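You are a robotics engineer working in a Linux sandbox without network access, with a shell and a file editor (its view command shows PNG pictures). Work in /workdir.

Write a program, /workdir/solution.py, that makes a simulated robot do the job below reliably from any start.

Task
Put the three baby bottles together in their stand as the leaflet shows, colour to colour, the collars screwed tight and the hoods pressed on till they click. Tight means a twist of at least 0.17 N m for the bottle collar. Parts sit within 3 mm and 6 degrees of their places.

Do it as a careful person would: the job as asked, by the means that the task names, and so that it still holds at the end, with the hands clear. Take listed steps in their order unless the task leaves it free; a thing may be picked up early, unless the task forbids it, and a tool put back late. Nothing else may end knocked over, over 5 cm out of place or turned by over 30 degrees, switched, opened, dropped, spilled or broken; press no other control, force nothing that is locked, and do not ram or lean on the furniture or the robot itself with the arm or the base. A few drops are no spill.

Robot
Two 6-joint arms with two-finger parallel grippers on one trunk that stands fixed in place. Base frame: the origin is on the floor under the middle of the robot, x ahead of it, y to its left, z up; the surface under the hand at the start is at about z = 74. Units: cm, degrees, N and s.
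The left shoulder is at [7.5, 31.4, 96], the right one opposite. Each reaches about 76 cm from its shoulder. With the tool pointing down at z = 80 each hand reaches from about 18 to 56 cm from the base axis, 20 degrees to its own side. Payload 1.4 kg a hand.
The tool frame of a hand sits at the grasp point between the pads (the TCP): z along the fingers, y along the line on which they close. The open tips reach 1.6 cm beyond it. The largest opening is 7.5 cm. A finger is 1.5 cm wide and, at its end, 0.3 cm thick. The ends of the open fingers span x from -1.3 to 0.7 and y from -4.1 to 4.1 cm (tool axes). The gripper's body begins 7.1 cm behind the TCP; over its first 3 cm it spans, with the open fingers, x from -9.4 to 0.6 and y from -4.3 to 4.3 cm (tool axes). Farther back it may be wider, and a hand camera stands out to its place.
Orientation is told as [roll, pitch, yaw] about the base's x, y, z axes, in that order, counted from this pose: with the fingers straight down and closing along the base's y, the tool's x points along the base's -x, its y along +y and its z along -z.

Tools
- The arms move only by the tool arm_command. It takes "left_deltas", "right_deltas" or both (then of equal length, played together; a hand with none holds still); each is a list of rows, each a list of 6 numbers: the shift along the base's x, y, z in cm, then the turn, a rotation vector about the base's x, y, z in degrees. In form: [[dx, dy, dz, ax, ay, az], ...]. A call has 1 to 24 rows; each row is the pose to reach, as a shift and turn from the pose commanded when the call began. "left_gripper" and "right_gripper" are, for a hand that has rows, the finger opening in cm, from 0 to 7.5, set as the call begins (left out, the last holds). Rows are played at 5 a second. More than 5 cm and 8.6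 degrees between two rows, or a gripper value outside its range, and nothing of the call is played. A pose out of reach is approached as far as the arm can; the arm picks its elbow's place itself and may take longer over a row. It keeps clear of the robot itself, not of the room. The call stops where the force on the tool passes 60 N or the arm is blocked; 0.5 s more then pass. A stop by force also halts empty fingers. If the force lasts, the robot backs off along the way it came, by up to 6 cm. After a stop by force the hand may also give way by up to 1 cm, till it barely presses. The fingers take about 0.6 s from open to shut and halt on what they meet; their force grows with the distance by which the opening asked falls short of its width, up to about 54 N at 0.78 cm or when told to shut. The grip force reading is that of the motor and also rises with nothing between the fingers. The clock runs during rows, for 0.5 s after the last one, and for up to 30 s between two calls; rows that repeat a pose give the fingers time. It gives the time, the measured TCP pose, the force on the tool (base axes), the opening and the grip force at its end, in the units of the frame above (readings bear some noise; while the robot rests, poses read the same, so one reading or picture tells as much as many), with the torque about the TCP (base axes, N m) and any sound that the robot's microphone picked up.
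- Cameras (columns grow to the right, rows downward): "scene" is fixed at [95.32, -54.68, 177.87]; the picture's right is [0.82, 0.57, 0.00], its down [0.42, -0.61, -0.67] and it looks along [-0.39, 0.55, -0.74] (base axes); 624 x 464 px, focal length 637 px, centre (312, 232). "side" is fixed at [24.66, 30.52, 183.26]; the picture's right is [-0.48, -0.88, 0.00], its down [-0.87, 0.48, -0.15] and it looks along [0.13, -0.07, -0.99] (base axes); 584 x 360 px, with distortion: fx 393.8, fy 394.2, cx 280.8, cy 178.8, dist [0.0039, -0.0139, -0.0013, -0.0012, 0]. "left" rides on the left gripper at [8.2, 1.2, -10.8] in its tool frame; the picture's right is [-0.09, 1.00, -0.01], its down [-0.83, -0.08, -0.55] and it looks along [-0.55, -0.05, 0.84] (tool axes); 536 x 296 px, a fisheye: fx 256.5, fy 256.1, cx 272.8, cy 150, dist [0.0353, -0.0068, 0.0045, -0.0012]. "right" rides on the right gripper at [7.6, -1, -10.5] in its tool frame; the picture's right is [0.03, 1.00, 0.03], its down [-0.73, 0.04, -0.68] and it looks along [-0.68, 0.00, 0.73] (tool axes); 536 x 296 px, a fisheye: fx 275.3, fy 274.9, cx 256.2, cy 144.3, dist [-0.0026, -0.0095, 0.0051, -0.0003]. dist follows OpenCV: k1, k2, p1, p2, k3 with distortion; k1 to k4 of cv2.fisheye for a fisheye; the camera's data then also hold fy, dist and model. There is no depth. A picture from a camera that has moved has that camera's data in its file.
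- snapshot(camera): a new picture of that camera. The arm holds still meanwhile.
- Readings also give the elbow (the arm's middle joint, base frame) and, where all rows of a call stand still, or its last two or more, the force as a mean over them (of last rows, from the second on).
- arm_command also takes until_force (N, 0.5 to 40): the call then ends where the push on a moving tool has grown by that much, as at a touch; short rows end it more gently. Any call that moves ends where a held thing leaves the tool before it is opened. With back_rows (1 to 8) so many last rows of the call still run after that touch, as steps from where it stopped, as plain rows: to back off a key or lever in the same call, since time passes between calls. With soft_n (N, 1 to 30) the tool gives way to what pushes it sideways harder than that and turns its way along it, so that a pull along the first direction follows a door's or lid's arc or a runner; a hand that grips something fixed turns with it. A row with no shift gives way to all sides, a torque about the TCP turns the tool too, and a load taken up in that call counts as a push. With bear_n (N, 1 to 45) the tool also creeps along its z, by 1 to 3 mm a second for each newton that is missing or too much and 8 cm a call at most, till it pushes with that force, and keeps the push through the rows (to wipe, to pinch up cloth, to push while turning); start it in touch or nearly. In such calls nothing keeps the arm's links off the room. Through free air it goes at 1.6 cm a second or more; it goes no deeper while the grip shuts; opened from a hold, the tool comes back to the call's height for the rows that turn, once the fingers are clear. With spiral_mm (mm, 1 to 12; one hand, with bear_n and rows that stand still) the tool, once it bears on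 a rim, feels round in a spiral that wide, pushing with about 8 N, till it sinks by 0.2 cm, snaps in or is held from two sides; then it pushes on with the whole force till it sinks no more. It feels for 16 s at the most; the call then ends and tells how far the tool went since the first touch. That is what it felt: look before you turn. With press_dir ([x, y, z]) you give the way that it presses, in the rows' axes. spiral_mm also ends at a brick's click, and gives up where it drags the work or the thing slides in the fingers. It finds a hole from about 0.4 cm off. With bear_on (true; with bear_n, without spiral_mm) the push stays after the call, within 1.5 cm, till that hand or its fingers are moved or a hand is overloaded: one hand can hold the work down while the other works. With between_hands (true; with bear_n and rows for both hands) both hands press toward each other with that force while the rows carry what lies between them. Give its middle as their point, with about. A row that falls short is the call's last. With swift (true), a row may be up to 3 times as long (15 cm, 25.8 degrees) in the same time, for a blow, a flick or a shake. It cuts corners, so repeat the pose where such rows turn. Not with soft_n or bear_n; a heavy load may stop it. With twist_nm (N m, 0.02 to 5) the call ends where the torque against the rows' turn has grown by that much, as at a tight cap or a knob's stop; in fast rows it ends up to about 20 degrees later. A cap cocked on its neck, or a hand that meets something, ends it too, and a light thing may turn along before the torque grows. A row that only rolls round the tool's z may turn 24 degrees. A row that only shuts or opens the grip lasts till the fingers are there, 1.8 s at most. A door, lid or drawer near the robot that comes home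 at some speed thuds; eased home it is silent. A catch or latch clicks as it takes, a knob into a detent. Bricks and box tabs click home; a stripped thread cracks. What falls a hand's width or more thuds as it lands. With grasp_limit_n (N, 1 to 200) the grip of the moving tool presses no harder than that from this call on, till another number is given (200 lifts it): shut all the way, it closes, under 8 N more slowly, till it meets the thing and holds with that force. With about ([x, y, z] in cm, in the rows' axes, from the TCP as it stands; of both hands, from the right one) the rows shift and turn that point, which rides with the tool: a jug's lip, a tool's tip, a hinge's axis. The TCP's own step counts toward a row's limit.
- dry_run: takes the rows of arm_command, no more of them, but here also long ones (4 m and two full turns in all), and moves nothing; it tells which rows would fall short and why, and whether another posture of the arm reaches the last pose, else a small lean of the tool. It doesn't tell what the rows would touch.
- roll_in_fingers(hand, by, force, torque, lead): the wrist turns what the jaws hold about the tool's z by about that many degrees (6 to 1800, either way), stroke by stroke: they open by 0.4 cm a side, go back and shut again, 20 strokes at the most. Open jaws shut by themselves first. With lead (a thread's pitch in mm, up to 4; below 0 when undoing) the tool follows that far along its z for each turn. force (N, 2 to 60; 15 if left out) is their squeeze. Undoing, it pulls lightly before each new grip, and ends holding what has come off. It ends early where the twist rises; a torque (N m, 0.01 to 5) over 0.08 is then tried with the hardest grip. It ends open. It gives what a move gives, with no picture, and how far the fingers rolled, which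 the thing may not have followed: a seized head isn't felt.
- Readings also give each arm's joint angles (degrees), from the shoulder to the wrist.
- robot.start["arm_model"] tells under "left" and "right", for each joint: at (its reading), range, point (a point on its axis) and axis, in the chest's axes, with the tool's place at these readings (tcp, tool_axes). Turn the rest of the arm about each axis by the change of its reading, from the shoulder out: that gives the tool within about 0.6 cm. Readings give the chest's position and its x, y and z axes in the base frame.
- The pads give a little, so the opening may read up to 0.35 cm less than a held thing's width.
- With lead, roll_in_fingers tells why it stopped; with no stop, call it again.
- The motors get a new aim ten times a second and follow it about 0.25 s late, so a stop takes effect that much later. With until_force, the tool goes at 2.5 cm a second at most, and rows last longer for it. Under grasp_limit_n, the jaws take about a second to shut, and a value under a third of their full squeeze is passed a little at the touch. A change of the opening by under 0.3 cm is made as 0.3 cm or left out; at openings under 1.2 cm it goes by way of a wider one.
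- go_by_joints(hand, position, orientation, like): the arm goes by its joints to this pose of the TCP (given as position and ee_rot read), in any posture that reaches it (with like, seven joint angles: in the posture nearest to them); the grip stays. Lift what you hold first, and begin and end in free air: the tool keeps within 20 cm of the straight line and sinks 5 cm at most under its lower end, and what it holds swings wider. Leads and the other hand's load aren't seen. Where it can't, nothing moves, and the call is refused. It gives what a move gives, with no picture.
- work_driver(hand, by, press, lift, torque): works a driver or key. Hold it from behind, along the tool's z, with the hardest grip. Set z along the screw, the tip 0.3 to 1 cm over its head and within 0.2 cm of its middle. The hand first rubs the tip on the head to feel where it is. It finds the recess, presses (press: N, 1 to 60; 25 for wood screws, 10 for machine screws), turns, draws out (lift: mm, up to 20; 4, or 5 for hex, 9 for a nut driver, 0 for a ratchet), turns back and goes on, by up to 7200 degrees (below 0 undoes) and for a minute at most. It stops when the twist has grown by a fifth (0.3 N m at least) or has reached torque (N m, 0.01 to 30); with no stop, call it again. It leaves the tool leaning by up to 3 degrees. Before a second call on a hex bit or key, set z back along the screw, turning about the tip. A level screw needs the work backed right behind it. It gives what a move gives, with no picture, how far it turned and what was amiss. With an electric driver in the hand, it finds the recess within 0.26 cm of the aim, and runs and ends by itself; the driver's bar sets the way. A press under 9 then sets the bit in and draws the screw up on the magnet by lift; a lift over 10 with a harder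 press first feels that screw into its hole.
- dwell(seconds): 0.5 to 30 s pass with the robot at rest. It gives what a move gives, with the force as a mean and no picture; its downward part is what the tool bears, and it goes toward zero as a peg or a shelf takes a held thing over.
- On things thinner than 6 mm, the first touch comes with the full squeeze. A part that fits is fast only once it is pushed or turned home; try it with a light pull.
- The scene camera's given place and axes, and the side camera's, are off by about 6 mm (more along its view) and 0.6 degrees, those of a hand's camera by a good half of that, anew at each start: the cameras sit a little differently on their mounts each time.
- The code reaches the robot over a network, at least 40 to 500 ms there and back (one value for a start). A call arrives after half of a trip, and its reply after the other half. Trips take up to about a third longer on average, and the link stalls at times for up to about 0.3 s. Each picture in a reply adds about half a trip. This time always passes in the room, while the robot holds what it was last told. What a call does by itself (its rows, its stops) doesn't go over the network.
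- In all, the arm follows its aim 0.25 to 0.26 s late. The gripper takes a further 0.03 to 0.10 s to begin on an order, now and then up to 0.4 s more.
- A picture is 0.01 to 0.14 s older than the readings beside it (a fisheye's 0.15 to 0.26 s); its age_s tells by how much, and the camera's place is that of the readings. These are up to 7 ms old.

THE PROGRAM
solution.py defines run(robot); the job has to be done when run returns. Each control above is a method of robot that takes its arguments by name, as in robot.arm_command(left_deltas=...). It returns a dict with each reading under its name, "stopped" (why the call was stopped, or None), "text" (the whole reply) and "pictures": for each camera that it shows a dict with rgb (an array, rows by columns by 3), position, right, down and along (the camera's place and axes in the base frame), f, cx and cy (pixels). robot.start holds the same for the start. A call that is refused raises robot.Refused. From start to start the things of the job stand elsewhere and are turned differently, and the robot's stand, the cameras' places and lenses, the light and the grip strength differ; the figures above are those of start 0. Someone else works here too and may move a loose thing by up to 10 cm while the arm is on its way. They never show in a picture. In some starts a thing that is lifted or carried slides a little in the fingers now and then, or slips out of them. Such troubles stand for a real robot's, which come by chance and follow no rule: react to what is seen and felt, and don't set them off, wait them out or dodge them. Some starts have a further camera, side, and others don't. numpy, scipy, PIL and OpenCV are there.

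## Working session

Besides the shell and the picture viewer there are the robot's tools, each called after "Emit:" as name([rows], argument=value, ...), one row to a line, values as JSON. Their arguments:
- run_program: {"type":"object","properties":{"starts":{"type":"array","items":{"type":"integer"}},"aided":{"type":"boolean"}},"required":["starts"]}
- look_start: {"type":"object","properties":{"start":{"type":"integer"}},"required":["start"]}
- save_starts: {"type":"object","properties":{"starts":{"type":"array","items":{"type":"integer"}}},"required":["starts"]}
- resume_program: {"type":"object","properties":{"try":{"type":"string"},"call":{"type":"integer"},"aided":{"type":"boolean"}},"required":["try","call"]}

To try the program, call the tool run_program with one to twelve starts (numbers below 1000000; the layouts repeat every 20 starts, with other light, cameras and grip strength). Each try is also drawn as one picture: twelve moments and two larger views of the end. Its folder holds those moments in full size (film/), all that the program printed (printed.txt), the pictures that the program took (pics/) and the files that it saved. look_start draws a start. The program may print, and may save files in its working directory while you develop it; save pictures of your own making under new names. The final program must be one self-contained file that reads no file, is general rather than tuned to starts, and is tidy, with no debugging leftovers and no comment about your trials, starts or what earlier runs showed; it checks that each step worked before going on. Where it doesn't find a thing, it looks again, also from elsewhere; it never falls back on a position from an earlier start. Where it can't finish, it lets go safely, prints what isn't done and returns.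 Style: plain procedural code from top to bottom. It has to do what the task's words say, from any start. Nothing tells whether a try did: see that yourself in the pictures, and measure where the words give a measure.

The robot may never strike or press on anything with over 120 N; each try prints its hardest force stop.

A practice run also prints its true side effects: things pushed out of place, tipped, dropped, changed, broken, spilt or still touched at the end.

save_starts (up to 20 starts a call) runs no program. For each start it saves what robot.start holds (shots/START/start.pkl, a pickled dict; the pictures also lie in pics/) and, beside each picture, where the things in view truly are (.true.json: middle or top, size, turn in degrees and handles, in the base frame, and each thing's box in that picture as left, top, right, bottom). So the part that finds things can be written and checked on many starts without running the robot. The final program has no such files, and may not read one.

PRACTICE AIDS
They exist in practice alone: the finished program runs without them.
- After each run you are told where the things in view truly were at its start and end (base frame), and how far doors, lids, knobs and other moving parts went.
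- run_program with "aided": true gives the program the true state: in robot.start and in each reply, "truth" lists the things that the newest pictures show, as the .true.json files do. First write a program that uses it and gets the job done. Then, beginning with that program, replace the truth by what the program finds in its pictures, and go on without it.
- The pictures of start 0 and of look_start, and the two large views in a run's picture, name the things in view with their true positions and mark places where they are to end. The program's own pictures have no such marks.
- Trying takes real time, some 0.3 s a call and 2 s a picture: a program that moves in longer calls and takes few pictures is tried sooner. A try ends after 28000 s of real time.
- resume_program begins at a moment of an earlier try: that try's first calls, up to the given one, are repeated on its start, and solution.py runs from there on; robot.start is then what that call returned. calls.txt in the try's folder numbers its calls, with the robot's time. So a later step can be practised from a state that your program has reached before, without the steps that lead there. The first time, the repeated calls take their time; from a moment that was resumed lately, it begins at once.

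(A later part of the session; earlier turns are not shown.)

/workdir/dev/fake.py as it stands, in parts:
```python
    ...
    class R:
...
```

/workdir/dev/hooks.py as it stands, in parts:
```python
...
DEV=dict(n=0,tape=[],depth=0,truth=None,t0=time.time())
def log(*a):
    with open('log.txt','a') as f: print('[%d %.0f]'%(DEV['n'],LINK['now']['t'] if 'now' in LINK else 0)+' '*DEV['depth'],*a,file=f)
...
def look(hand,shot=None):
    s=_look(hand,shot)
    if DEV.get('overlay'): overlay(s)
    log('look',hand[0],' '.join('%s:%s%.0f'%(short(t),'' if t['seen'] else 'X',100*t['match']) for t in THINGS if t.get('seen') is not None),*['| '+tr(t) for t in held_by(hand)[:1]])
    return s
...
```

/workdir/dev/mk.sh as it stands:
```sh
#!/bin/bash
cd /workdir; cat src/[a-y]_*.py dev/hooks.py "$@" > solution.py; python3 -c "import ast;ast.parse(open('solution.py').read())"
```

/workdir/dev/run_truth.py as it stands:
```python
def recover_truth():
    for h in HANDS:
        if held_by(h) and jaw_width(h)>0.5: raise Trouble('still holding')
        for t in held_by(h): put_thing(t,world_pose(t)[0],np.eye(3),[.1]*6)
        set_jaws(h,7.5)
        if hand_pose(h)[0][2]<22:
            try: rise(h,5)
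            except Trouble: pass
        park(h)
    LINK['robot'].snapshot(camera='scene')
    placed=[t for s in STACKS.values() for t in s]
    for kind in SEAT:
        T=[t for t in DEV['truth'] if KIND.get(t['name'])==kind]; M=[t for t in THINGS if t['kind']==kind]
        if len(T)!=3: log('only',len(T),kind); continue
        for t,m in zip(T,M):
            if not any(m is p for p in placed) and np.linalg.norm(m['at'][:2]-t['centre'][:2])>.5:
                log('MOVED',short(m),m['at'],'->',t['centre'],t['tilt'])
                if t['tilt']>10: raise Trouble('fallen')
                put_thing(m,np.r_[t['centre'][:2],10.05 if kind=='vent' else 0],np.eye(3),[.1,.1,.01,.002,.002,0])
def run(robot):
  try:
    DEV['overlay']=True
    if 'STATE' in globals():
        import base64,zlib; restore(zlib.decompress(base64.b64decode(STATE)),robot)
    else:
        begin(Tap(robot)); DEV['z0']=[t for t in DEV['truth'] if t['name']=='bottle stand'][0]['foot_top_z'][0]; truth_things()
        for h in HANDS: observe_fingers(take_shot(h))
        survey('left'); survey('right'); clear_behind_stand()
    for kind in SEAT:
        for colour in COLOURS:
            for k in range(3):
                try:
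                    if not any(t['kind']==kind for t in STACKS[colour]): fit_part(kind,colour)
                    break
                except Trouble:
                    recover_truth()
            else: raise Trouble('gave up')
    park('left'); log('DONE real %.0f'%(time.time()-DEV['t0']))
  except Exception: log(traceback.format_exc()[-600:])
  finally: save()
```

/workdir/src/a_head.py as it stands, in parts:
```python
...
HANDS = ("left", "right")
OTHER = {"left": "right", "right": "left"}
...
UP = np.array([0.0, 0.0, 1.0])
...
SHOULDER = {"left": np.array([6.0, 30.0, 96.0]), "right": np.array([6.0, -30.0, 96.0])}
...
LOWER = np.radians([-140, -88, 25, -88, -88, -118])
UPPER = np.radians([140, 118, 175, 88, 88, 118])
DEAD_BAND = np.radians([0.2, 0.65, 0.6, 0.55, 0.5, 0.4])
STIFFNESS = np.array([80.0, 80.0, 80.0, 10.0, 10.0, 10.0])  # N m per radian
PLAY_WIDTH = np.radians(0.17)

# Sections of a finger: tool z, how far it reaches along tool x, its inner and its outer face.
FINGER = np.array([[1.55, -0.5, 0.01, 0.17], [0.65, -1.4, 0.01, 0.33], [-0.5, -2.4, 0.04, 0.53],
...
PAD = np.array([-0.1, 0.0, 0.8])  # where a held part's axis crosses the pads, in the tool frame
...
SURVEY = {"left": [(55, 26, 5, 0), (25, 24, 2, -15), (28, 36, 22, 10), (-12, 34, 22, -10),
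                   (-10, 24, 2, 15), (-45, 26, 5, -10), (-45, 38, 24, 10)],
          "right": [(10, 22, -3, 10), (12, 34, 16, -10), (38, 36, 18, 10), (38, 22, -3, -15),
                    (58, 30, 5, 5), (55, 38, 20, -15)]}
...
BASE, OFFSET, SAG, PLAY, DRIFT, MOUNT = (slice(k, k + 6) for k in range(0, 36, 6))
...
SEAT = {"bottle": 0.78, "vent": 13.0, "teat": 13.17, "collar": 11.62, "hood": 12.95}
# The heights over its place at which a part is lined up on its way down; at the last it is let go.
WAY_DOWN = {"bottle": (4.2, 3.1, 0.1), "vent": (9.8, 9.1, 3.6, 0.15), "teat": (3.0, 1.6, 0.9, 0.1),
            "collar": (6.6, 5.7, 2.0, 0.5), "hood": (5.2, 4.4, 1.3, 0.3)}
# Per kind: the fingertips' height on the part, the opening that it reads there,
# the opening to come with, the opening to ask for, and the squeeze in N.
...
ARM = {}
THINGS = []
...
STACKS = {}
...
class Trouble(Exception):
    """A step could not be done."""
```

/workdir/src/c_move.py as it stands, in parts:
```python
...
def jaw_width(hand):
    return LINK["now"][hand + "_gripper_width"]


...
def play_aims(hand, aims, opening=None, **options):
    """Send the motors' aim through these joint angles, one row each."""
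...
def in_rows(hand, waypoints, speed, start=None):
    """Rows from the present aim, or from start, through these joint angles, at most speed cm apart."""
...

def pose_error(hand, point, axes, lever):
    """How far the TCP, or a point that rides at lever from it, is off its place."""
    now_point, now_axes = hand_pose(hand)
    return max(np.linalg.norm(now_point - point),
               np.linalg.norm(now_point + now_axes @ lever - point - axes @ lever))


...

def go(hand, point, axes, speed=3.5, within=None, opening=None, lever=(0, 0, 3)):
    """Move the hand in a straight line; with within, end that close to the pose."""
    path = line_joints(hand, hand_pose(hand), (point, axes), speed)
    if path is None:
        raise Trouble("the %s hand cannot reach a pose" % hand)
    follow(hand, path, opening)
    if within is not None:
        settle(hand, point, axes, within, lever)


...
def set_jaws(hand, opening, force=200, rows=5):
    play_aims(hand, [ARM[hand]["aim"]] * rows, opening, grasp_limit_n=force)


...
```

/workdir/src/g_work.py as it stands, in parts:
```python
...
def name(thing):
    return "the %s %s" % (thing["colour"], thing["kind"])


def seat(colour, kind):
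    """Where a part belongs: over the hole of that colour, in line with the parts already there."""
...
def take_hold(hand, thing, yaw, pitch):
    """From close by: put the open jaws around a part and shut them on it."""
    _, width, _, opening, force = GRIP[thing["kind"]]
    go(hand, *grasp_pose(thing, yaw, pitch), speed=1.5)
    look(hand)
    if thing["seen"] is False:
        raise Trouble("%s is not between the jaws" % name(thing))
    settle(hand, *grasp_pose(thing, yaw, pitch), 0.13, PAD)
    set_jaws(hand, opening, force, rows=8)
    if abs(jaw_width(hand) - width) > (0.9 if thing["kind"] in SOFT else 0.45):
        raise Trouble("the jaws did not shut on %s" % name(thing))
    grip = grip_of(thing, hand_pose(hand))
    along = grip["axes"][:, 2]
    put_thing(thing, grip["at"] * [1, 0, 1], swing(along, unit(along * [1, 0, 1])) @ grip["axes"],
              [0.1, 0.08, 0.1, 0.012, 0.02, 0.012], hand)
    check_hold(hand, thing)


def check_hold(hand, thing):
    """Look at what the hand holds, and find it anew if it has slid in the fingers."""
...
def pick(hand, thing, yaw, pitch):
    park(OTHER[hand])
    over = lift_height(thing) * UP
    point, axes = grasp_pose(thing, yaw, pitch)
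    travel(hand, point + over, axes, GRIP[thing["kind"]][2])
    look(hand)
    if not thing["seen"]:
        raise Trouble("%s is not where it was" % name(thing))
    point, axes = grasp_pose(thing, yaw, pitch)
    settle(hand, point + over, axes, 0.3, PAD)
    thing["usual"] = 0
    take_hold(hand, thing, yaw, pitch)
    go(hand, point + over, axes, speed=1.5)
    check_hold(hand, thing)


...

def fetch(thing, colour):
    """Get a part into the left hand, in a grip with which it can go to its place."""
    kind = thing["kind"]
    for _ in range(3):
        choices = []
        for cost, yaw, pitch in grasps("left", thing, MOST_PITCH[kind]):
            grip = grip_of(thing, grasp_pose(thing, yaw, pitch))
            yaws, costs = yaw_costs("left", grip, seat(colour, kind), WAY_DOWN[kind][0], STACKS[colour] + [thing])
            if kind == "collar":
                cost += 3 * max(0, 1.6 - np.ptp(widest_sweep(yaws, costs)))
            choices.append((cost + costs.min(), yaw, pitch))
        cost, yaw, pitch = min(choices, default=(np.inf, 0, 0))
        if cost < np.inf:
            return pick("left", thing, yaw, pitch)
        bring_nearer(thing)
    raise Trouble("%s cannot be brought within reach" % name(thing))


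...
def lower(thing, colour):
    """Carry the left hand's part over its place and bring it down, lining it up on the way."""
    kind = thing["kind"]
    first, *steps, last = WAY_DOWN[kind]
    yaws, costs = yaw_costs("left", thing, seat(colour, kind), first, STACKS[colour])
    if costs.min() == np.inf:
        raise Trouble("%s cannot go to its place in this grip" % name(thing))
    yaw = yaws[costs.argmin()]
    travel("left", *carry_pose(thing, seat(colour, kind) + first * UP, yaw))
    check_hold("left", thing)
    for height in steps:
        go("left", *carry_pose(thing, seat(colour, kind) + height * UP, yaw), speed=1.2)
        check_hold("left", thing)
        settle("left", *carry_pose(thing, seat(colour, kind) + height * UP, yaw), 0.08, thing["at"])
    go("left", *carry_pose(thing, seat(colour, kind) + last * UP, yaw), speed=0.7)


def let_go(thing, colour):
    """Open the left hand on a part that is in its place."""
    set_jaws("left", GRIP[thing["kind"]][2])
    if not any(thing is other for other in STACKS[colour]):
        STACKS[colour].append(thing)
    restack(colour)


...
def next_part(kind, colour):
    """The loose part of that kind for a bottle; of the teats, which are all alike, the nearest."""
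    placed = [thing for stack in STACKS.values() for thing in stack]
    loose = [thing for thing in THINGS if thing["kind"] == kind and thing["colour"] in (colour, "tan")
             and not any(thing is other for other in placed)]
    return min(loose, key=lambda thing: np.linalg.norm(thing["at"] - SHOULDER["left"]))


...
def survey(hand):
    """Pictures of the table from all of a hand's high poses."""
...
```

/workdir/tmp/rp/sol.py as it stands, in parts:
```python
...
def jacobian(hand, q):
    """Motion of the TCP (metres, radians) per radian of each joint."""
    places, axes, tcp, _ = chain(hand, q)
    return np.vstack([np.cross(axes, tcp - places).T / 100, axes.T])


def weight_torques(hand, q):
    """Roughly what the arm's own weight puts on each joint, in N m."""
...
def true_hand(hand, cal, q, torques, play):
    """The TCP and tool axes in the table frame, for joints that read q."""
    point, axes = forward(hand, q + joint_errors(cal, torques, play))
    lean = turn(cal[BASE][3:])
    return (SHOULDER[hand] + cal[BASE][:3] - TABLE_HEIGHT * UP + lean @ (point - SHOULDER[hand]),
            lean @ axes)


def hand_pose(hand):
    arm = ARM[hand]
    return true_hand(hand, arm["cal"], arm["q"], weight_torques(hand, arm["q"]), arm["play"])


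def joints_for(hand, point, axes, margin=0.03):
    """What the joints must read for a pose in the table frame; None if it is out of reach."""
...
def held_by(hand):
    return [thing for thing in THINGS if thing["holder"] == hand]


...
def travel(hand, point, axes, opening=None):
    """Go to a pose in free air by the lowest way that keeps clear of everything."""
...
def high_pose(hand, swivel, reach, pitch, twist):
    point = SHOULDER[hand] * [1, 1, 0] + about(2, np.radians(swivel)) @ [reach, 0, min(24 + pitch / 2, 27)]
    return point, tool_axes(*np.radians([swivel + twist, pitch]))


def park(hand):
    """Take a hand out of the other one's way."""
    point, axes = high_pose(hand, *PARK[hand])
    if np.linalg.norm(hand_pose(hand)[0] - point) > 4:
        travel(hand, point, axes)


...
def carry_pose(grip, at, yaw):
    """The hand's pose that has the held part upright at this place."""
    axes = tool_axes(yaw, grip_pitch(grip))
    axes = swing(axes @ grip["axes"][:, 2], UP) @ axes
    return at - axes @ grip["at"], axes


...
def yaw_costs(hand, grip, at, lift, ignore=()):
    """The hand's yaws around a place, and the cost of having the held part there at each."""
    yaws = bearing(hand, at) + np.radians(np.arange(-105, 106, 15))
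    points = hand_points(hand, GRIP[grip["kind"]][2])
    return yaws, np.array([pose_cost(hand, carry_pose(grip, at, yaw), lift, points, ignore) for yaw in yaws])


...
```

```bash
cd /workdir && python3 - <<'E'
p='src/a_head.py'; s=open(p).read()
s=s.replace('STIFFNESS = ','SLIP = np.radians([0.24, 0.42, 0.4, 0.42, 0.36, 0.3])  # how far a joint jumps when it breaks loose\nSTIFFNESS = ',1)
a=s.index('# The heights over its place'); b=s.index('# Per kind: the fingertips')
s=s[:a]+'''# Heights of a part over its place: where it is lined up on its way down, where it has entered, where it is let go.
WAY_DOWN = {"bottle": (4.2, 2.2, 0.1), "vent": (9.6, 0.2, 0.2), "teat": (2.4, 0.1, 0.1),
            "collar": (6.4, 1.2, 0.5), "hood": (5.2, 0.3, 0.3)}
'''+s[b:]
open(p,'w').write(s)
p='src/c_move.py'; s=open(p).read()
a=s.index('def pose_error('); b=s.index('def go(')
s=s[:a]+'''def eased_aim(hand):
    """The present aim, taken back so far that no joint is about to slip."""
    arm = ARM[hand]
    return arm["q"] + np.clip(arm["aim"] - arm["q"], -0.4 * DEAD_BAND, 0.4 * DEAD_BAND)


def settle(hand, point, axes, within, lever=PAD, movable=1):
    """Bring the point that rides at lever from the TCP to its place, by the fewest slips of the joints."""
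    arm, goal = ARM[hand], joints_for(hand, point, axes, 0.0)
    if goal is None:
        return
    motion = jacobian(hand, goal).T
    effect = np.c_[(100 * motion[:, :3] + np.cross(motion[:, 3:], axes @ lever)) * [1, 1, 0.5], 2.5 * motion[:, 3:]]
    for _ in range(16):
        slack = arm["cal"][PLAY]
        miss = (goal - arm["q"] - slack * arm["play"]) * movable
        nearest = np.round((miss + slack * (np.sign(miss) + arm["play"])) / SLIP)
        slips = np.array(list(itertools.product(*({0, n - 1, n, n + 1} for n in nearest)))) * movable
        moves = slips * SLIP + slack * (np.clip(arm["play"] - slips * SLIP / PLAY_WIDTH, -1, 1) - arm["play"])
        best = slips[np.argmin(np.linalg.norm((moves - miss) @ effect, axis=1) + 0.012 * (slips != 0).sum(1))]
        if np.linalg.norm(miss @ effect) <= within or not best.any():
            return
        side = np.sign(best)
        lead = np.clip((arm["aim"] - arm["q"]) * side + 0.45 * SLIP, 0.85 * DEAD_BAND, 2.5 * DEAD_BAND)
        aim = np.where(best == 0, eased_aim(hand), arm["q"] + side * (lead - SLIP) + best * SLIP)
        play_aims(hand, in_rows(hand, [np.clip(aim, LOWER, UPPER)], 0.8))


def swung_up(hand, point, axes, height):
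    """The pose from which the shoulder alone lowers the hand by this height to the given one."""
    q = joints_for(hand, point, axes)
    if q is None:
        raise Trouble("the %s hand cannot reach a pose" % hand)
    q = q + SHOULDER_ONLY * height / (100 * jacobian(hand, q)[2, 1])
    return true_hand(hand, ARM[hand]["cal"], q, weight_torques(hand, q), 0.0)


'''+s[b:]
s=s.replace("opening=None, lever=(0, 0, 3)):","opening=None, lever=PAD):")
s=s.replace('''    play_aims(hand, [ARM[hand]["aim"]] * rows, opening, grasp_limit_n=force)
''','''    """Open or shut the jaws. A soft part's first touch may end the call, which is then made again."""
    for _ in range(3):
        try:
            return play_aims(hand, in_rows(hand, [eased_aim(hand)] * rows, 2.0), opening, grasp_limit_n=force)
        except Trouble:
            pass
    raise Trouble("the %s jaws do not come to rest" % hand)
''')
open(p,'w').write(s)
p='src/a_head.py'; s=open(p).read()
s=s.replace('PLAY_WIDTH = np.radians(0.17)\n','PLAY_WIDTH = np.radians(0.17)\nSHOULDER_ONLY = np.array([0, 1, 0, 0, 0, 0])\n')
open(p,'w').write(s)
p='src/g_work.py'; s=open(p).read()
a=s.index('    first, *steps, last = WAY_DOWN[kind]'); b=s.index('def let_go(')
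s=s[:a]+'''    first, entered, last = WAY_DOWN[kind]
    yaws, costs = yaw_costs("left", thing, seat(colour, kind), first, STACKS[colour])
    if costs.min() == np.inf:
        raise Trouble("%s cannot go to its place in this grip" % name(thing))

    def pose(height):
        return carry_pose(thing, seat(colour, kind) + height * UP, yaws[costs.argmin()])

    travel("left", *pose(first))
    check_hold("left", thing)
    settle("left", *pose(first), 0.25, thing["at"])
    go("left", *swung_up("left", *pose(entered), 0.8), speed=1.5)
    for _ in range(2):
        check_hold("left", thing)
        settle("left", *swung_up("left", *pose(entered), 0.8), 0.08, thing["at"])
    settle("left", *pose(entered), 0.08, thing["at"], SHOULDER_ONLY)
    if last < entered:
        go("left", *pose(last), speed=0.7)


'''+s[b:]
s=s.replace('''    fetch(thing, colour)
    clicks''','''    if thing["holder"] != "left":
        fetch(thing, colour)
    clicks''').replace('key=lambda thing: np.linalg.norm(thing["at"] - SHOULDER["left"]))','key=lambda thing: (not thing["holder"], np.linalg.norm(thing["at"] - SHOULDER["left"])))')
s=s.replace(", 0.13, PAD)",", 0.15)").replace(", 0.3, PAD)",", 0.3)")
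open(p,'w').write(s)
p='dev/run_truth.py'; s=open(p).read()
s=s.replace('''        if held_by(h) and jaw_width(h)>0.5: raise Trouble('still holding')
''','''        if held_by(h) and jaw_width(h)>0.5:
            check_hold(h,held_by(h)[0]); return
''')
s=s.replace("        survey('left'); survey","        for t in THINGS: t['shown']=t['kind'] in ('stand','hood','collar')\n        for h in HANDS: park(OTHER[h]); travel(h,*high_pose(h,*SURVEY[h][4])); look(h)\n        for t in THINGS: t['shown']=True\n        survey('left'); survey")
open(p,'w').write(s)
p='dev/hooks.py'; s=open(p).read()
s+='''_settle=settle
def settle(hand,point,axes,within,lever=PAD,movable=1):
    def e(): p,R=hand_pose(hand); return p+R@lever-point-axes@lever
    e0,n=e(),DEV['n']; _settle(hand,point,axes,within,lever,movable)
    if DEV['n']>n: log('settle',within,DEV['n']-n,e0,e())
'''
open(p,'w').write(s)
E
bash dev/mk.sh dev/run_truth.py; python3 dev/fake.py 1 | cut -c1-200
```

```text
1 Lgbot:10 Lybot:10 Lpbot:10 Lgven:10 Lyven:26 Lpven:18 Lttea:10 Lttea:10 Lttea:14 Lgcol:18 Lycol:26 Lpcol:10 Lghoo:14 Lyhoo:34 Lphoo:30
    [] [616 945] DONE real 16
```

Emit:
run_program(starts=[0,1,2], aided=true)

```text
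start 0: the program ran to its end; ended at 999 s after 800 calls; force stops 0; side effects: none; picture: runs/026_start0/film.png
truly, at the start (base frame, cm): bottle stand middle [43.0, 29.2, 75.7], turned -83.0 degrees; vented baby bottle middle [31.9, 44.2, 80.1], turned -93.0 degrees; vent tube middle [40.9, 52.7, 80.4], turned 99.0 degrees; latex teat middle [55.7, -3.7, 75.9], turned -58.0 degrees; vented baby bottle middle [29.1, 54.9, 80.1], turned -68.0 degrees; vent tube middle [41.1, 59.2, 80.4], turned 161.0 degrees; latex teat middle [33.0, -2.4, 75.9], turned -85.0 degrees; vented baby bottle middle [25.9, 64.5, 80.1], turned -68.0 degrees; vent tube middle [41.3, 65.7, 80.4], turned -18.0 degrees; latex teat middle [50.0, 6.3, 75.9], turned -71.0 degrees; bottle collar middle [41.1, 8.1, 75.0], turned -64.0 degrees; bottle hood middle [58.0, -12.2, 76.4], turned -104.0 degrees; bottle collar middle [44.9, -4.2, 75.0], turned -93.0 degrees; bottle hood middle [49.3, -16.9, 76.4], turned -123.0 degrees; bottle collar middle [39.3, -14.4, 75.0], turned -68.0 degrees; bottle hood middle [33.0, 5.9, 76.4], turned -90.0 degrees
truly, at the end (base frame, cm): bottle stand middle [42.9, 29.2, 75.7], turned -83.0 degrees; vented baby bottle middle [41.9, 37.6, 80.9], turned -142.0 degrees; vent tube middle [42.0, 37.6, 83.4], turned 44.0 degrees; latex teat middle [43.7, 20.8, 89.1], turned -20.0 degrees; vented baby bottle middle [43.0, 29.3, 80.9], turned -152.0 degrees; vent tube middle [43.0, 29.3, 83.4], turned 87.0 degrees; latex teat middle [42.0, 37.6, 89.1], turned -57.0 degrees; vented baby bottle middle [43.8, 20.7, 80.9], turned -139.0 degrees; vent tube middle [43.8, 20.8, 83.4], turned -58.0 degrees; latex teat middle [43.1, 29.3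, 89.1], turned -79.0 degrees; bottle collar middle [41.9, 37.6, 86.7], turned 128.0 degrees; bottle hood middle [41.9, 37.6, 89.4], turned -33.0 degrees; bottle collar middle [43.0, 29.3, 86.7], turned 92.0 degrees; bottle hood middle [43.0, 29.3, 89.4], turned -77.0 degrees; bottle collar middle [43.8, 20.7, 86.7], turned 168.0 degrees; bottle hood middle [43.3, 21.7, 89.5], turned -77.0 degrees

start 1: the program ran to its end; ended at 1035 s after 807 calls; force stops 0; side effects: none; picture: runs/026_start1/film.png
truly, at the start (base frame, cm): bottle stand middle [45.0, 19.5, 76.0], turned -111.0 degrees; vented baby bottle middle [35.1, 65.5, 80.4], turned -113.0 degrees; vent tube middle [46.3, 48.8, 80.8], turned 125.0 degrees; latex teat middle [29.0, 9.8, 76.2], turned -63.0 degrees; vented baby bottle middle [28.7, 44.3, 80.4], turned -109.0 degrees; vent tube middle [45.7, 61.8, 80.8], turned 73.0 degrees; latex teat middle [31.1, -8.3, 76.2], turned -75.0 degrees; vented baby bottle middle [31.0, 52.0, 80.4], turned -75.0 degrees; vent tube middle [46.0, 55.3, 80.8], turned 52.0 degrees; latex teat middle [32.4, -13.7, 76.2], turned -65.0 degrees; bottle collar middle [41.3, -9.3, 75.4], turned -134.0 degrees; bottle hood middle [50.0, 2.7, 76.8], turned -58.0 degrees; bottle collar middle [36.6, -17.4, 75.4], turned -102.0 degrees; bottle hood middle [57.2, -2.2, 76.8], turned -78.0 degrees; bottle collar middle [41.7, -0.7, 75.4], turned -76.0 degrees; bottle hood middle [50.6, -7.4, 76.8], turned -84.0 degrees
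truly, at the end (base frame, cm): bottle stand middle [44.8, 19.6, 76.0], turned -111.0 degrees; vented baby bottle middle [47.9, 27.5, 81.2], turned 171.0 degrees; vent tube middle [48.0, 27.5, 83.8], turned 73.0 degrees; vented baby bottle middle [44.7, 19.7, 81.2], turned 159.0 degrees; vent tube middle [44.8, 19.6, 83.8], turned 48.0 degrees; vented baby bottle middle [41.7, 11.6, 81.2], turned -150.0 degrees; vent tube middle [41.7, 11.6, 83.8], turned 31.0 degrees; latex teat middle [41.8, 11.6, 89.4], turned 4.0 degrees; bottle collar middle [47.9, 27.5, 87.0], turned 46.0 degrees; bottle hood middle [47.9, 27.5, 89.7], turned -43.0 degrees; bottle collar middle [44.7, 19.7, 87.0], turned 149.0 degrees; bottle hood middle [44.7, 19.7, 89.7], turned -45.0 degrees; bottle collar middle [41.7, 11.6, 87.0], turned 146.0 degrees; bottle hood middle [41.7, 11.6, 89.7], turned -70.0 degrees; drying stand middle [45.9, 55.2, 79.3], turned -87.0 degrees

start 2: the program ran to its end; ended at 154 s after 126 calls; force stops 0; side effects: none; picture: runs/026_start2/film.png
truly, at the start (base frame, cm): bottle stand middle [44.4, 17.1, 75.0], turned -93.0 degrees; vented baby bottle middle [43.1, 51.1, 79.4], turned -141.0 degrees; vent tube middle [60.4, 44.5, 79.7], turned 140.0 degrees; latex teat middle [32.7, -5.5, 75.2], turned -101.0 degrees; vented baby bottle middle [46.5, 42.1, 79.4], turned -100.0 degrees; vent tube middle [57.9, 57.2, 79.7], turned -99.0 degrees; latex teat middle [36.3, -11.9, 75.2], turned -92.0 degrees; vented baby bottle middle [31.9, 29.2, 79.4], turned -94.0 degrees; vent tube middle [59.1, 50.9, 79.7], turned 144.0 degrees; latex teat middle [30.4, -18.3, 75.2], turned -74.0 degrees; bottle collar middle [44.8,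 -8.7, 74.3], turned -76.0 degrees; bottle hood middle [56.5, -5.1, 75.7], turned -107.0 degrees; bottle collar middle [45.8, -1.6, 74.3], turned -121.0 degrees; bottle hood middle [52.3, -21.5, 75.7], turned -86.0 degrees; bottle collar middle [41.2, -24.6, 74.3], turned -55.0 degrees; bottle hood middle [57.2, 7.0, 75.7], turned -92.0 degrees
truly, at the end (base frame, cm): bottle stand middle [44.4, 17.1, 75.0], turned -93.0 degrees; vented baby bottle middle [44.7, 25.6, 80.2], turned -177.0 degrees; vent tube middle [60.4, 44.5, 79.7], turned 140.0 degrees; latex teat middle [32.7, -5.5, 75.2], turned -101.0 degrees; vented baby bottle middle [44.3, 17.1, 80.2], turned -165.0 degrees; vent tube middle [57.9, 57.2, 79.7], turned -99.0 degrees; latex teat middle [36.3, -11.9, 75.2], turned -92.0 degrees; vented baby bottle middle [43.9, 8.7, 80.2], turned -139.0 degrees; vent tube middle [59.1, 50.9, 79.7], turned 144.0 degrees; latex teat middle [30.4, -18.3, 75.2], turned -74.0 degrees; bottle collar middle [44.8, -8.7, 74.3], turned -76.0 degrees; bottle hood middle [56.5, -5.1, 75.7], turned -107.0 degrees; bottle collar middle [45.8, -1.6, 74.3], turned -121.0 degrees; bottle hood middle [52.3, -21.5, 75.7], turned -86.0 degrees; bottle collar middle [41.2, -24.6, 74.3], turned -55.0 degrees; bottle hood middle [57.2, 7.0, 75.7], turned -92.0 degrees
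```

```bash
cd /workdir; ls runs/026_start*; for s in 0 1 2; do echo == $s; grep -B3 -m2 "TROUBLE" runs/026_start$s/log.txt | cut -c1-250; grep "!!\|MOVED\|DONE" runs/026_start$s/log.txt | cut -c1-200; done
```

```text
runs/026_start0:
calls.txt
ck
film
film.png
log.txt
ov
pics
printed.txt
solution.py
tape.pkl

runs/026_start1:
calls.txt
ck
film
film.png
log.txt
ov
pics
printed.txt
solution.py
tape.pkl

runs/026_start2:
calls.txt
ck
film
film.png
log.txt
ov
pics
printed.txt
solution.py
tape.pkl
== 0
[792 988]   -> phoo at [43.95 20.72 13.45] tilt 0.1 err [0.05 0.02 0.07] truetilt 1 inhand [ 0.31 -0.01  2.84] 8.7 seat [43.88 20.76 12.95] left tcp [43.83 20.74 16.3 ] F [-4.4, 1.0, -1.5] M [-0.02, -0.02, -0.06] w 4.54 g 18.2 || pbot[ 0.07  0.05 -0.
[793 990]  check_seated phoo pink 
[795 992]   look l ybot:87 pbot:89 ghoo:100 yhoo:91 phoo:X40
[795 992]   TROUBLE the pink hood does not sit in its place phoo at [43.86 20.72 12.95] tilt 0.0 err [ 0.56 -0.98 -0.13] truetilt 21
[204 233]       !! arm_command ['stopped in row 8 (left hand): the held thing left the tool; the commanded pose is now the measured one']
[243 272]       !! arm_command ['stopped in row 8 (left hand): the held thing left the tool; the commanded pose is now the measured one']
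[268 299]       !! arm_command ['stopped in row 8 (left hand): the held thing left the tool; the commanded pose is now the measured one']
[733 922]      !! arm_command ['heard: snap']
[768 962]      !! arm_command ['heard: snap']
[800 999] DONE real 1555
== 1
[260 302]   -> ttea at [44.98 19.55 13.73] tilt 0.4 err [-0.12  0.06 -0.07] truetilt 2 inhand [ 0.   -0.02  2.24] 13.2 seat [44.92 19.56 13.17] left tcp [44.48 19.67 15.91] F [-6.0, 2.8, -2.0] M [-0.05, -0.02, -0.01] w 2.29 g 1.1 || ybot[ 0.01 -0.   
[261 304]  check_seated ttea yellow 
[263 305]   look l gbot:86 ttea:83 ybot:85 ttea:92 pbot:92 pven:79 ttea:88 gcol:98 ghoo:97 ycol:100 yhoo:94 pcol:100 phoo:100
[263 305]   TROUBLE the tan teat does not sit in its place ttea at [44.7  19.62 13.57] tilt 0.3 err [-0.29  0.12  0.37] truetilt 0
[245 285]       !! arm_command ['stopped in row 8 (left hand): the held thing left the tool; the commanded pose is now the measured one']
[276 324]       !! arm_command ['stopped in row 8 (left hand): the held thing left the tool; the commanded pose is now the measured one']
[723 936]      !! arm_command ['heard: snap']
[768 986]      !! arm_command ['heard: snap']
[803 1025]      !! arm_command ['heard: snap']
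[807 1035] DONE real 1570
== 2
[108 126] fit_part vent green real 126 cpu 8
[108 126]  pick left gven 0.26 0.59 
[110 130]   look l 
[110 130]   TROUBLE the green vent is not where it was gven at [60.36 44.49 10.03] tilt 0.1 err [-0.04 -0.    0.03] truetilt 0
[114 136] fit_part vent green real 132 cpu 8
[114 136]  pick left gven 0.26 0.59 
[116 139]   look l 
[116 139]   TROUBLE the green vent is not where it was gven at [60.36 44.49 10.03] tilt 0.1 err [-0.04 -0.    0.03] truetilt 0
```

View /workdir/runs/026_start1/film.png

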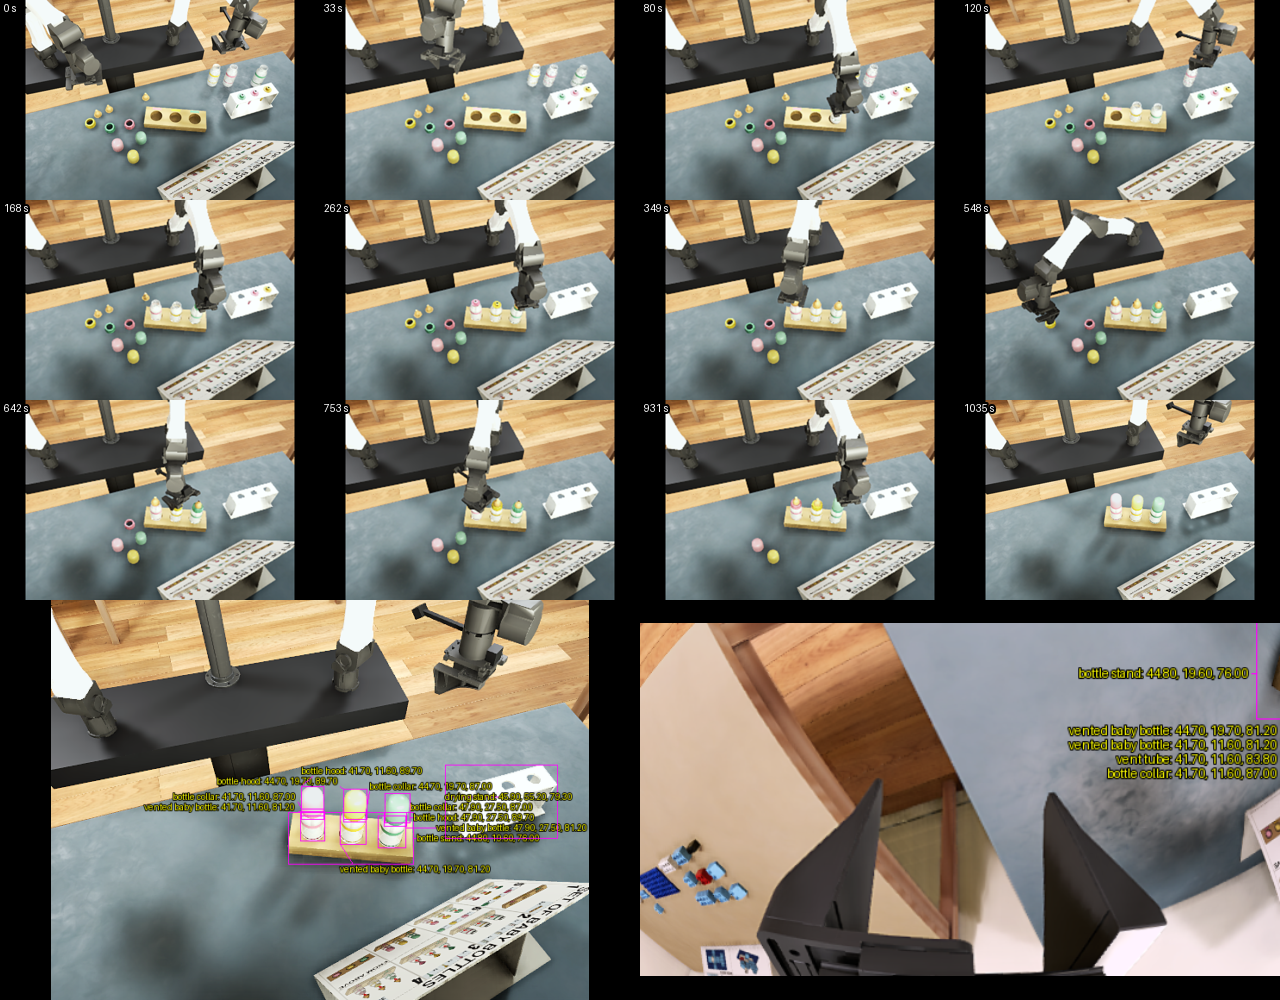

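```bash
cd /workdir && grep "fit_part" runs/026_start1/log.txt | tr '\n' ';' | sed 's/fit_part//g'; echo; awk '/fit_part teat yellow/,/fit_part collar yellow/' runs/026_start1/log.txt | sed 's/look l.* | /look /; s/truetilt/tt/g' | cut -c1-215
```

```text
[36 52]  bottle green real 41 cpu 4;[69 90]  bottle yellow real 85 cpu 5;[89 115]  bottle pink real 115 cpu 7;[111 143]  vent green real 146 cpu 8;[137 172]  vent yellow real 177 cpu 9;[174 211]  vent pink real 222 cpu 11;[199 240]  teat green real 255 cpu 12;[238 277]  teat yellow real 304 cpu 14;[268 314]  teat pink real 346 cpu 16;[301 351]  collar green real 404 cpu 17;[436 542]  collar yellow real 740 cpu 23;[557 720]  collar pink real 1059 cpu 30;[686 898]  hood green real 1366 cpu 35;[726 942]  hood yellow real 1427 cpu 36;[771 992]  hood pink real 1508 cpu 38;
[238 277] fit_part teat yellow real 304 cpu 14
[238 277]  pick left ttea -0.99 0.17 
[240 281]   look l ttea:89 ttea:94 gcol:100 ghoo:90 ycol:93 yhoo:100 pcol:99 phoo:100
[241 282]   settle 0.3 1 [-0.19 -0.16  0.45] [-0.28  0.09 -0.21]
[241 282]   take_hold left ttea -0.99 0.17 
[243 284]    look l ttea:85 ttea:79 gcol:100 ghoo:87 ycol:98 yhoo:100 pcol:99 phoo:100
[244 285]    settle 0.15 1 [-0.09 -0.15  0.46] [-0.12  0.07  0.18]
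[245 285]       !! arm_command ['stopped in row 8 (left hand): the held thing left the tool; the commanded pose is now the measured one']
[249 291]    look ttea at [31.13 -8.31  0.01] tilt 0.2 err [ 0.03 -0.02 -0.09] tt 0 inhand [-0.12  0.01  2.32] 9.6
[249 291]    -> ttea at [31.13 -8.31  0.01] tilt 0.2 err [ 0.03 -0.02 -0.09] tt 0 inhand [-0.12  0.01  2.32] 9.6 left tcp [30.85 -7.9   2.28] F [0.6, -1.0, 0.0] M [0.0, 0.0, 0.0] w 2.30 g 1.3
[251 293]   look ttea at [31.24 -8.35  3.95] tilt 0.1 err [ 0.04 -0.05 -0.05] tt 0 inhand [-0.13  0.01  2.32] 9.4
[251 293]   -> ttea at [31.24 -8.35  3.95] tilt 0.1 err [ 0.04 -0.05 -0.05] tt 0 inhand [-0.13  0.01  2.32] 9.4
[251 293]  lower ttea yellow 
[253 297]   look ttea at [45.12 19.51 15.45] tilt 0.4 err [ 0.13 -0.    0.15] tt 1 inhand [-0.11  0.01  2.31] 9.5
[255 298]   look ttea at [45.01 19.61 13.44] tilt 0.8 err [-0.16  0.1   0.04] tt 4 inhand [-0.01 -0.02  2.23] 12.4
[256 299]   settle 0.08 1 [-0.04  0.09 -0.6 ] [-0.03  0.05  0.01]
[257 299]   look ttea at [45.02 19.54 14.04] tilt 0.6 err [-0.09  0.06  0.04] tt 2 inhand [ 0.   -0.02  2.24] 13.2
[260 302]   settle 0.08 3 [ 0.1  -0.01  0.77] [ 0.06 -0.01  0.46]
[260 302]   -> ttea at [44.98 19.55 13.73] tilt 0.4 err [-0.12  0.06 -0.07] tt 2 inhand [ 0.   -0.02  2.24] 13.2 seat [44.92 19.56 13.17] left tcp [44.48 19.67 15.91] F [-6.0, 2.8, -2.0] M [-0.05, -0.02, -0.01] w 2.
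[261 304]  check_seated ttea yellow 
[263 305]   look l gbot:86 ttea:83 ybot:85 ttea:92 pbot:92 pven:79 ttea:88 gcol:98 ghoo:97 ycol:100 yhoo:94 pcol:100 phoo:100
[263 305]   TROUBLE the tan teat does not sit in its place ttea at [44.7  19.62 13.57] tilt 0.3 err [-0.29  0.12  0.37] tt 0
[268 314] fit_part teat pink real 346 cpu 16
[268 314]  pick left ttea -1.03 0.24 
[271 321]   look l ttea:87 gcol:99 ghoo:96 ycol:98 yhoo:100 pcol:98 phoo:99
[272 322]   settle 0.3 1 [-0.08 -0.08  0.64] [-0.12  0.13 -0.21]
[272 322]   take_hold left ttea -1.03 0.24 
[274 323]    look l ttea:86 gcol:99 ycol:95 yhoo:100 pcol:93 phoo:97
[275 324]    settle 0.15 1 [ 0.   -0.14  0.49] [-0.06  0.08 -0.27]
[276 324]       !! arm_command ['stopped in row 8 (left hand): the held thing left the tool; the commanded pose is now the measured one']
[280 331]    look ttea at [ 32.39 -13.68  -0.01] tilt 0.5 err [-0.02  0.03 -0.11] tt 0 inhand [0.31 0.01 2.02] 13.6
[280 331]    -> ttea at [ 32.39 -13.68  -0.01] tilt 0.5 err [-0.02  0.03 -0.11] tt 0 inhand [0.31 0.01 2.02] 13.6 left tcp [ 32.29 -13.53   2.02] F [0.0, 0.4, 0.0] M [0.04, 0.0, 0.0] w 2.33 g 0.6
[282 333]   look ttea at [ 32.28 -13.17   4.07] tilt 0.7 err [-0.03  0.1  -0.13] tt 1 inhand [0.33 0.02 2.01] 13.6
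[282 333]   -> ttea at [ 32.28 -13.17   4.07] tilt 0.7 err [-0.03  0.1  -0.13] tt 1 inhand [0.33 0.02 2.01] 13.6
[282 333]  lower ttea pink 
[284 336]   look ttea at [41.75 11.38 15.35] tilt 0.4 err [-0.04  0.08 -0.05] tt 1 inhand [0.34 0.02 2.  ] 13.7
[286 337]   look ttea at [41.87 11.34 13.75] tilt 0.3 err [-0.04  0.04 -0.05] tt 2 inhand [0.35 0.01 1.99] 13.9
[290 342]   settle 0.08 4 [-0.03  0.1  -0.29] [0.03 0.02 0.07]
[291 342]   look ttea at [41.96 11.3  14.14] tilt 0.9 err [-0.07  0.11 -0.06] tt 2 inhand [0.36 0.01 1.97] 14.0
[295 345]   settle 0.08 4 [0.06 0.07 0.1 ] [-0.03  0.05 -0.06]
[298 348]   settle 0.08 3 [ 0.08 -0.02  0.71] [-0.09  0.04 -0.03]
[298 348]   -> ttea at [41.7  11.35 13.24] tilt 0.2 err [ 0.    0.05 -0.06] tt 1 inhand [0.36 0.01 1.97] 14.0 seat [41.78 11.31 13.17] left tcp [41.59 11.4  15.25] F [1.9, -0.1, 0.8] M [0.04, 0.06, -0.05] w 2.33 g 0
[299 349]  check_seated ttea pink 
[301 351]   look l gbot:90 ttea:91 ybot:73 ttea:77 pbot:91 ttea:87 gcol:97 ghoo:92 ycol:100 yhoo:97 pcol:100 phoo:100
[301 351]   -> ttea at [42.06 11.57 13.17] tilt 0.0 err [ 0.36  0.27 -0.03] tt 0
[301 351] fit_part collar green real 404 cpu 17
[301 351]  pick left gcol -0.84 0.24 
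[303 354]   look l gcol:100 ghoo:97 ycol:100 yhoo:100 pcol:97 phoo:98
[304 355]   settle 0.3 1 [ 0.15 -0.4   0.98] [-0.03 -0.15  0.15]
[304 355]   take_hold left gcol -0.84 0.24 
[306 356]    look l gcol:82 ghoo:99 ycol:100 yhoo:100 pcol:68 phoo:100
[307 357]    settle 0.15 1 [ 0.01 -0.18  0.36] [ 0.   -0.09  0.12]
[309 360]    look gcol at [41.28 -9.4  -0.08] tilt 0.4 err [ 0.08  0.01 -0.13] tt 0 inhand [0.23 0.01 2.15] 13.8
[309 360]    -> gcol at [41.28 -9.4  -0.08] tilt 0.4 err [ 0.08  0.01 -0.13] tt 0 inhand [0.23 0.01 2.15] 13.8 left tcp [41.08 -9.17  2.07] F [-5.0, 4.6, 0.8] M [0.02, 0.0, 0.05] w 4.49 g 57.3
[311 361]   look gcol at [41.01 -9.03  2.45] tilt 1.0 err [ 0.03 -0.04 -0.2 ] tt 1 inhand [0.21 0.   2.17] 13.7
[311 361]   -> gcol at [41.01 -9.03  2.45] tilt 1.0 err [ 0.03 -0.04 -0.2 ] tt 1 inhand [0.21 0.   2.17] 13.7
[311 361]  lower gcol green 
[313 366]   look gcol at [48.01 27.58 17.51] tilt 0.7 err [ 0.03 -0.02 -0.24] tt 1 inhand [0.21 0.   2.16] 13.6
[314 367]   settle 0.25 1 [ 0.04  0.05 -0.51] [-0.04  0.05 -0.3 ]
[316 368]   look gcol at [48.31 27.56 13.57] tilt 1.3 err [ 0.09 -0.04 -0.18] tt 1 inhand [0.21 0.   2.16] 13.5
[322 374]   settle 0.08 6 [ 0.2   0.03 -0.02] [-0.03  0.02 -0.1 ]
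[323 374]   look gcol at [48.03 27.54 13.4 ] tilt 1.1 err [ 0.11 -0.06 -0.25] tt 1 inhand [0.21 0.   2.16] 13.4
[325 375]   settle 0.08 2 [-0.08  0.01 -0.19] [-0.04  0.02  0.01]
[341 389]   settle 0.08 16 [0.09 0.01 0.78] [0.01 0.02 0.  ]
[342 390]   -> gcol at [48.35 27.52 12.78] tilt 1.2 err [ 0.03  0.03 -0.28] tt 1 inhand [0.21 0.   2.16] 13.4 seat [47.98 27.54 11.62] left tcp [48.01 27.54 14.92] F [0.6, -0.1, 3.6] M [0.04, 0.01, -0.02] w 4.49 g 5
[342 390]  screw_down gcol green 
[346 400]   take_hold left gcol 0.99 0.23 
[348 401]    look l gbot:97 ttea:83 ttea:77 gcol:100
[350 403]    settle 0.15 2 [ 0.22 -0.1   0.02] [-0.06 -0.04 -0.17]
[352 405]    look gcol at [47.84 27.67 11.92] tilt 0.7 err [ 0.13  0.08 -0.23] tt 1 inhand [-0.   -0.01  1.82] 12.9
[352 405]    -> gcol at [47.84 27.67 11.92] tilt 0.7 err [ 0.13  0.08 -0.23] tt 1 inhand [-0.   -0.01  1.82] 12.9 left tcp [47.62 27.32 13.68] F [1.1, -1.1, -0.2] M [0.01, 0.0, 0.01] w 4.49 g 56.7
[356 418]   take_hold left gcol 0.99 0.23 
[358 419]    look l gbot:95 ttea:88 ttea:81 gcol:100
[359 420]    settle 0.15 1 [ 0.19 -0.26 -0.4 ] [-0.09 -0.   -0.18]
[361 422]    look gcol at [47.77 27.76 11.82] tilt 0.3 err [ 0.17  0.07 -0.23] tt 1 inhand [ 0.   -0.    1.76] 13.1
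[361 422]    -> gcol at [47.77 27.76 11.82] tilt 0.3 err [ 0.17  0.07 -0.23] tt 1 inhand [ 0.   -0.    1.76] 13.1 left tcp [47.56 27.43 13.53] F [3.5, -0.7, 0.1] M [-0.06, 0.03, -0.02] w 4.41 g 57.2
[365 435]   take_hold left gcol 0.99 0.23 
[367 436]    look l gbot:93 ttea:84 ttea:81 gcol:99
[368 437]    settle 0.15 1 [ 0.08 -0.08 -0.2 ] [ 0.05 -0.1  -0.14]
[370 439]    look gcol at [47.94 27.65 11.74] tilt 0.8 err [ 0.16  0.05 -0.21] tt 0 inhand [ 0.01 -0.    1.88] 13.1
[370 439]    -> gcol at [47.94 27.65 11.74] tilt 0.8 err [ 0.16  0.05 -0.21] tt 0 inhand [ 0.01 -0.    1.88] 13.1 left tcp [47.72 27.3  13.57] F [-0.1, -0.5, -0.3] M [0.01, -0.02, 0.06] w 4.41 g 56.9
[374 452]   take_hold left gcol 0.99 0.23 
[376 453]    look l gbot:92 ttea:89 ttea:73 gcol:98
[378 455]    settle 0.15 2 [ 0.16  0.01 -0.11] [-0.1   0.05 -0.06]
[380 457]    look gcol at [47.81 27.77 11.65] tilt 0.9 err [ 0.09  0.17 -0.2 ] tt 1 inhand [-0.   -0.01  2.05] 12.3
[380 457]    -> gcol at [47.81 27.77 11.65] tilt 0.9 err [ 0.09  0.17 -0.2 ] tt 1 inhand [-0.   -0.01  2.05] 12.3 left tcp [47.57 27.37 13.65] F [-2.7, 0.6, -0.9] M [-0.05, -0.04, -0.01] w 4.44 g 56.6
[384 470]   take_hold left gcol 0.99 0.22 
[386 471]    look l gbot:92 ttea:89 ttea:79 gcol:99
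[391 475]    settle 0.15 5 [ 0.09 -0.34 -0.48] [-0.07 -0.01  0.02]
[393 478]    look gcol at [47.93 27.74 11.5 ] tilt 0.5 err [ 0.13  0.13 -0.25] tt 0 inhand [ 0.1  -0.    2.17] 12.5
[393 478]    -> gcol at [47.93 27.74 11.5 ] tilt 0.5 err [ 0.13  0.13 -0.25] tt 0 inhand [ 0.1  -0.    2.17] 12.5 left tcp [47.71 27.43 13.63] F [-1.0, 0.0, -0.6] M [-0.02, -0.02, 0.01] w 4.44 g 56.9
[395 484]   -> gcol at [47.86 27.63 11.45] tilt 0.9 err [ 0.06 -0.05 -0.3 ] tt 1 inhand [ 0.1  -0.    2.17] 12.5 seat [47.84 27.73 11.62] left tcp [47.66 27.99 13.58] F [6.8, -1.1, 2.0] M [0.06, 0.11, 0.04] w 4.43 g
[395 484]  tighten gcol green 
[397 486]   look gbot at [47.59 27.41  4.27] tilt 1.5 err [ 0.21 -0.08 -0.13] tt 1 inhand [ 2.55 -0.02 12.71] 12.8
[397 486]   meeting_place gbot 
[397 486]    -> ([32. 22. 10.] -1.35 0.75)
[399 490]   look gbot at [31.86 22.24  9.89] tilt 0.7 err [ 0.12  0.   -0.11] tt 1 inhand [ 2.54 -0.02 12.69] 12.7
[405 502]   settle 0.15 2 [-0.1   0.1   0.35] [-0.06  0.03 -0.03]
[406 505]   twist gbot -1.35 
[414 515]    -> Trueleft tcp [32.01 21.79 22.82] F [3.0, -1.5, 2.2] M [0.06, 0.1, 0.56] w 4.43 g 56.8right tcp [32.3  22.17 13.35] F [-0.1, -1.0, 0.1] M [-0.02, -0.09, -0.31] w 4.96 g 37.1
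[420 526]   look gbot at [32.19 21.93  9.89] tilt 0.6 err [ 0.05  0.1  -0.11] tt 0 inhand [ 2.51  0.05 12.67] 12.5
[420 526]   lower gbot green 
[422 530]    look gbot at [47.69 27.52  4.21] tilt 1.0 err [ 0.09 -0.   -0.19] tt 1 inhand [ 2.54  0.05 12.66] 12.6
[424 532]    settle 0.25 2 [-0.39  0.05 -0.77] [-0.07  0.04  0.03]
[426 533]    look gbot at [48.1  27.46  3.61] tilt 0.6 err [ 0.04 -0.04  0.01] tt 1 inhand [ 2.54  0.04 12.64] 12.6
[429 536]    settle 0.08 3 [-0.3   0.01 -0.14] [ 0.02 -0.01 -0.01]
[430 536]    look gbot at [48.45 27.44  3.73] tilt 1.1 err [ 0.04 -0.05 -0.07] tt 1 inhand [ 2.54  0.04 12.63] 12.6
[432 538]    settle 0.08 2 [ 0.38 -0.03  0.75] [-0.03 -0.07  0.  ]
[433 539]    -> gbot at [48.09 27.47  0.97] tilt 0.2 err [ 0.07 -0.03 -0.13] tt 1 inhand [ 2.54  0.04 12.63] 12.6 seat [48.07 27.47  0.78] left tcp [47.78 27.52 13.85] F [-0.5, 0.6, 1.5] M [-0.02, 0.07, 0.01] w 4.43
[434 541]   -> gcol at [48.07 27.47 11.62] tilt 0.0 err [ 0.07 -0.03 -0.03] tt 0 seat [48.07 27.47 11.62] left tcp [47.77 27.52 13.84] F [-4.0, 0.3, -0.1] M [-0.03, -0.03, 0.03] w 6.23 g 0.1 || gbot[ 0.07 -0.03 -0.0
[434 541]  check_seated gcol green 
[436 542]   look l gbot:96 ttea:84 ybot:91 ttea:76 pbot:93 ttea:96 gcol:99 ghoo:97 yhoo:96 phoo:96
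[436 542]   -> gcol at [48.07 27.47 11.62] tilt 0.0 err [ 0.07 -0.03 -0.03] tt 0
[436 542] fit_part collar yellow real 740 cpu 23
```

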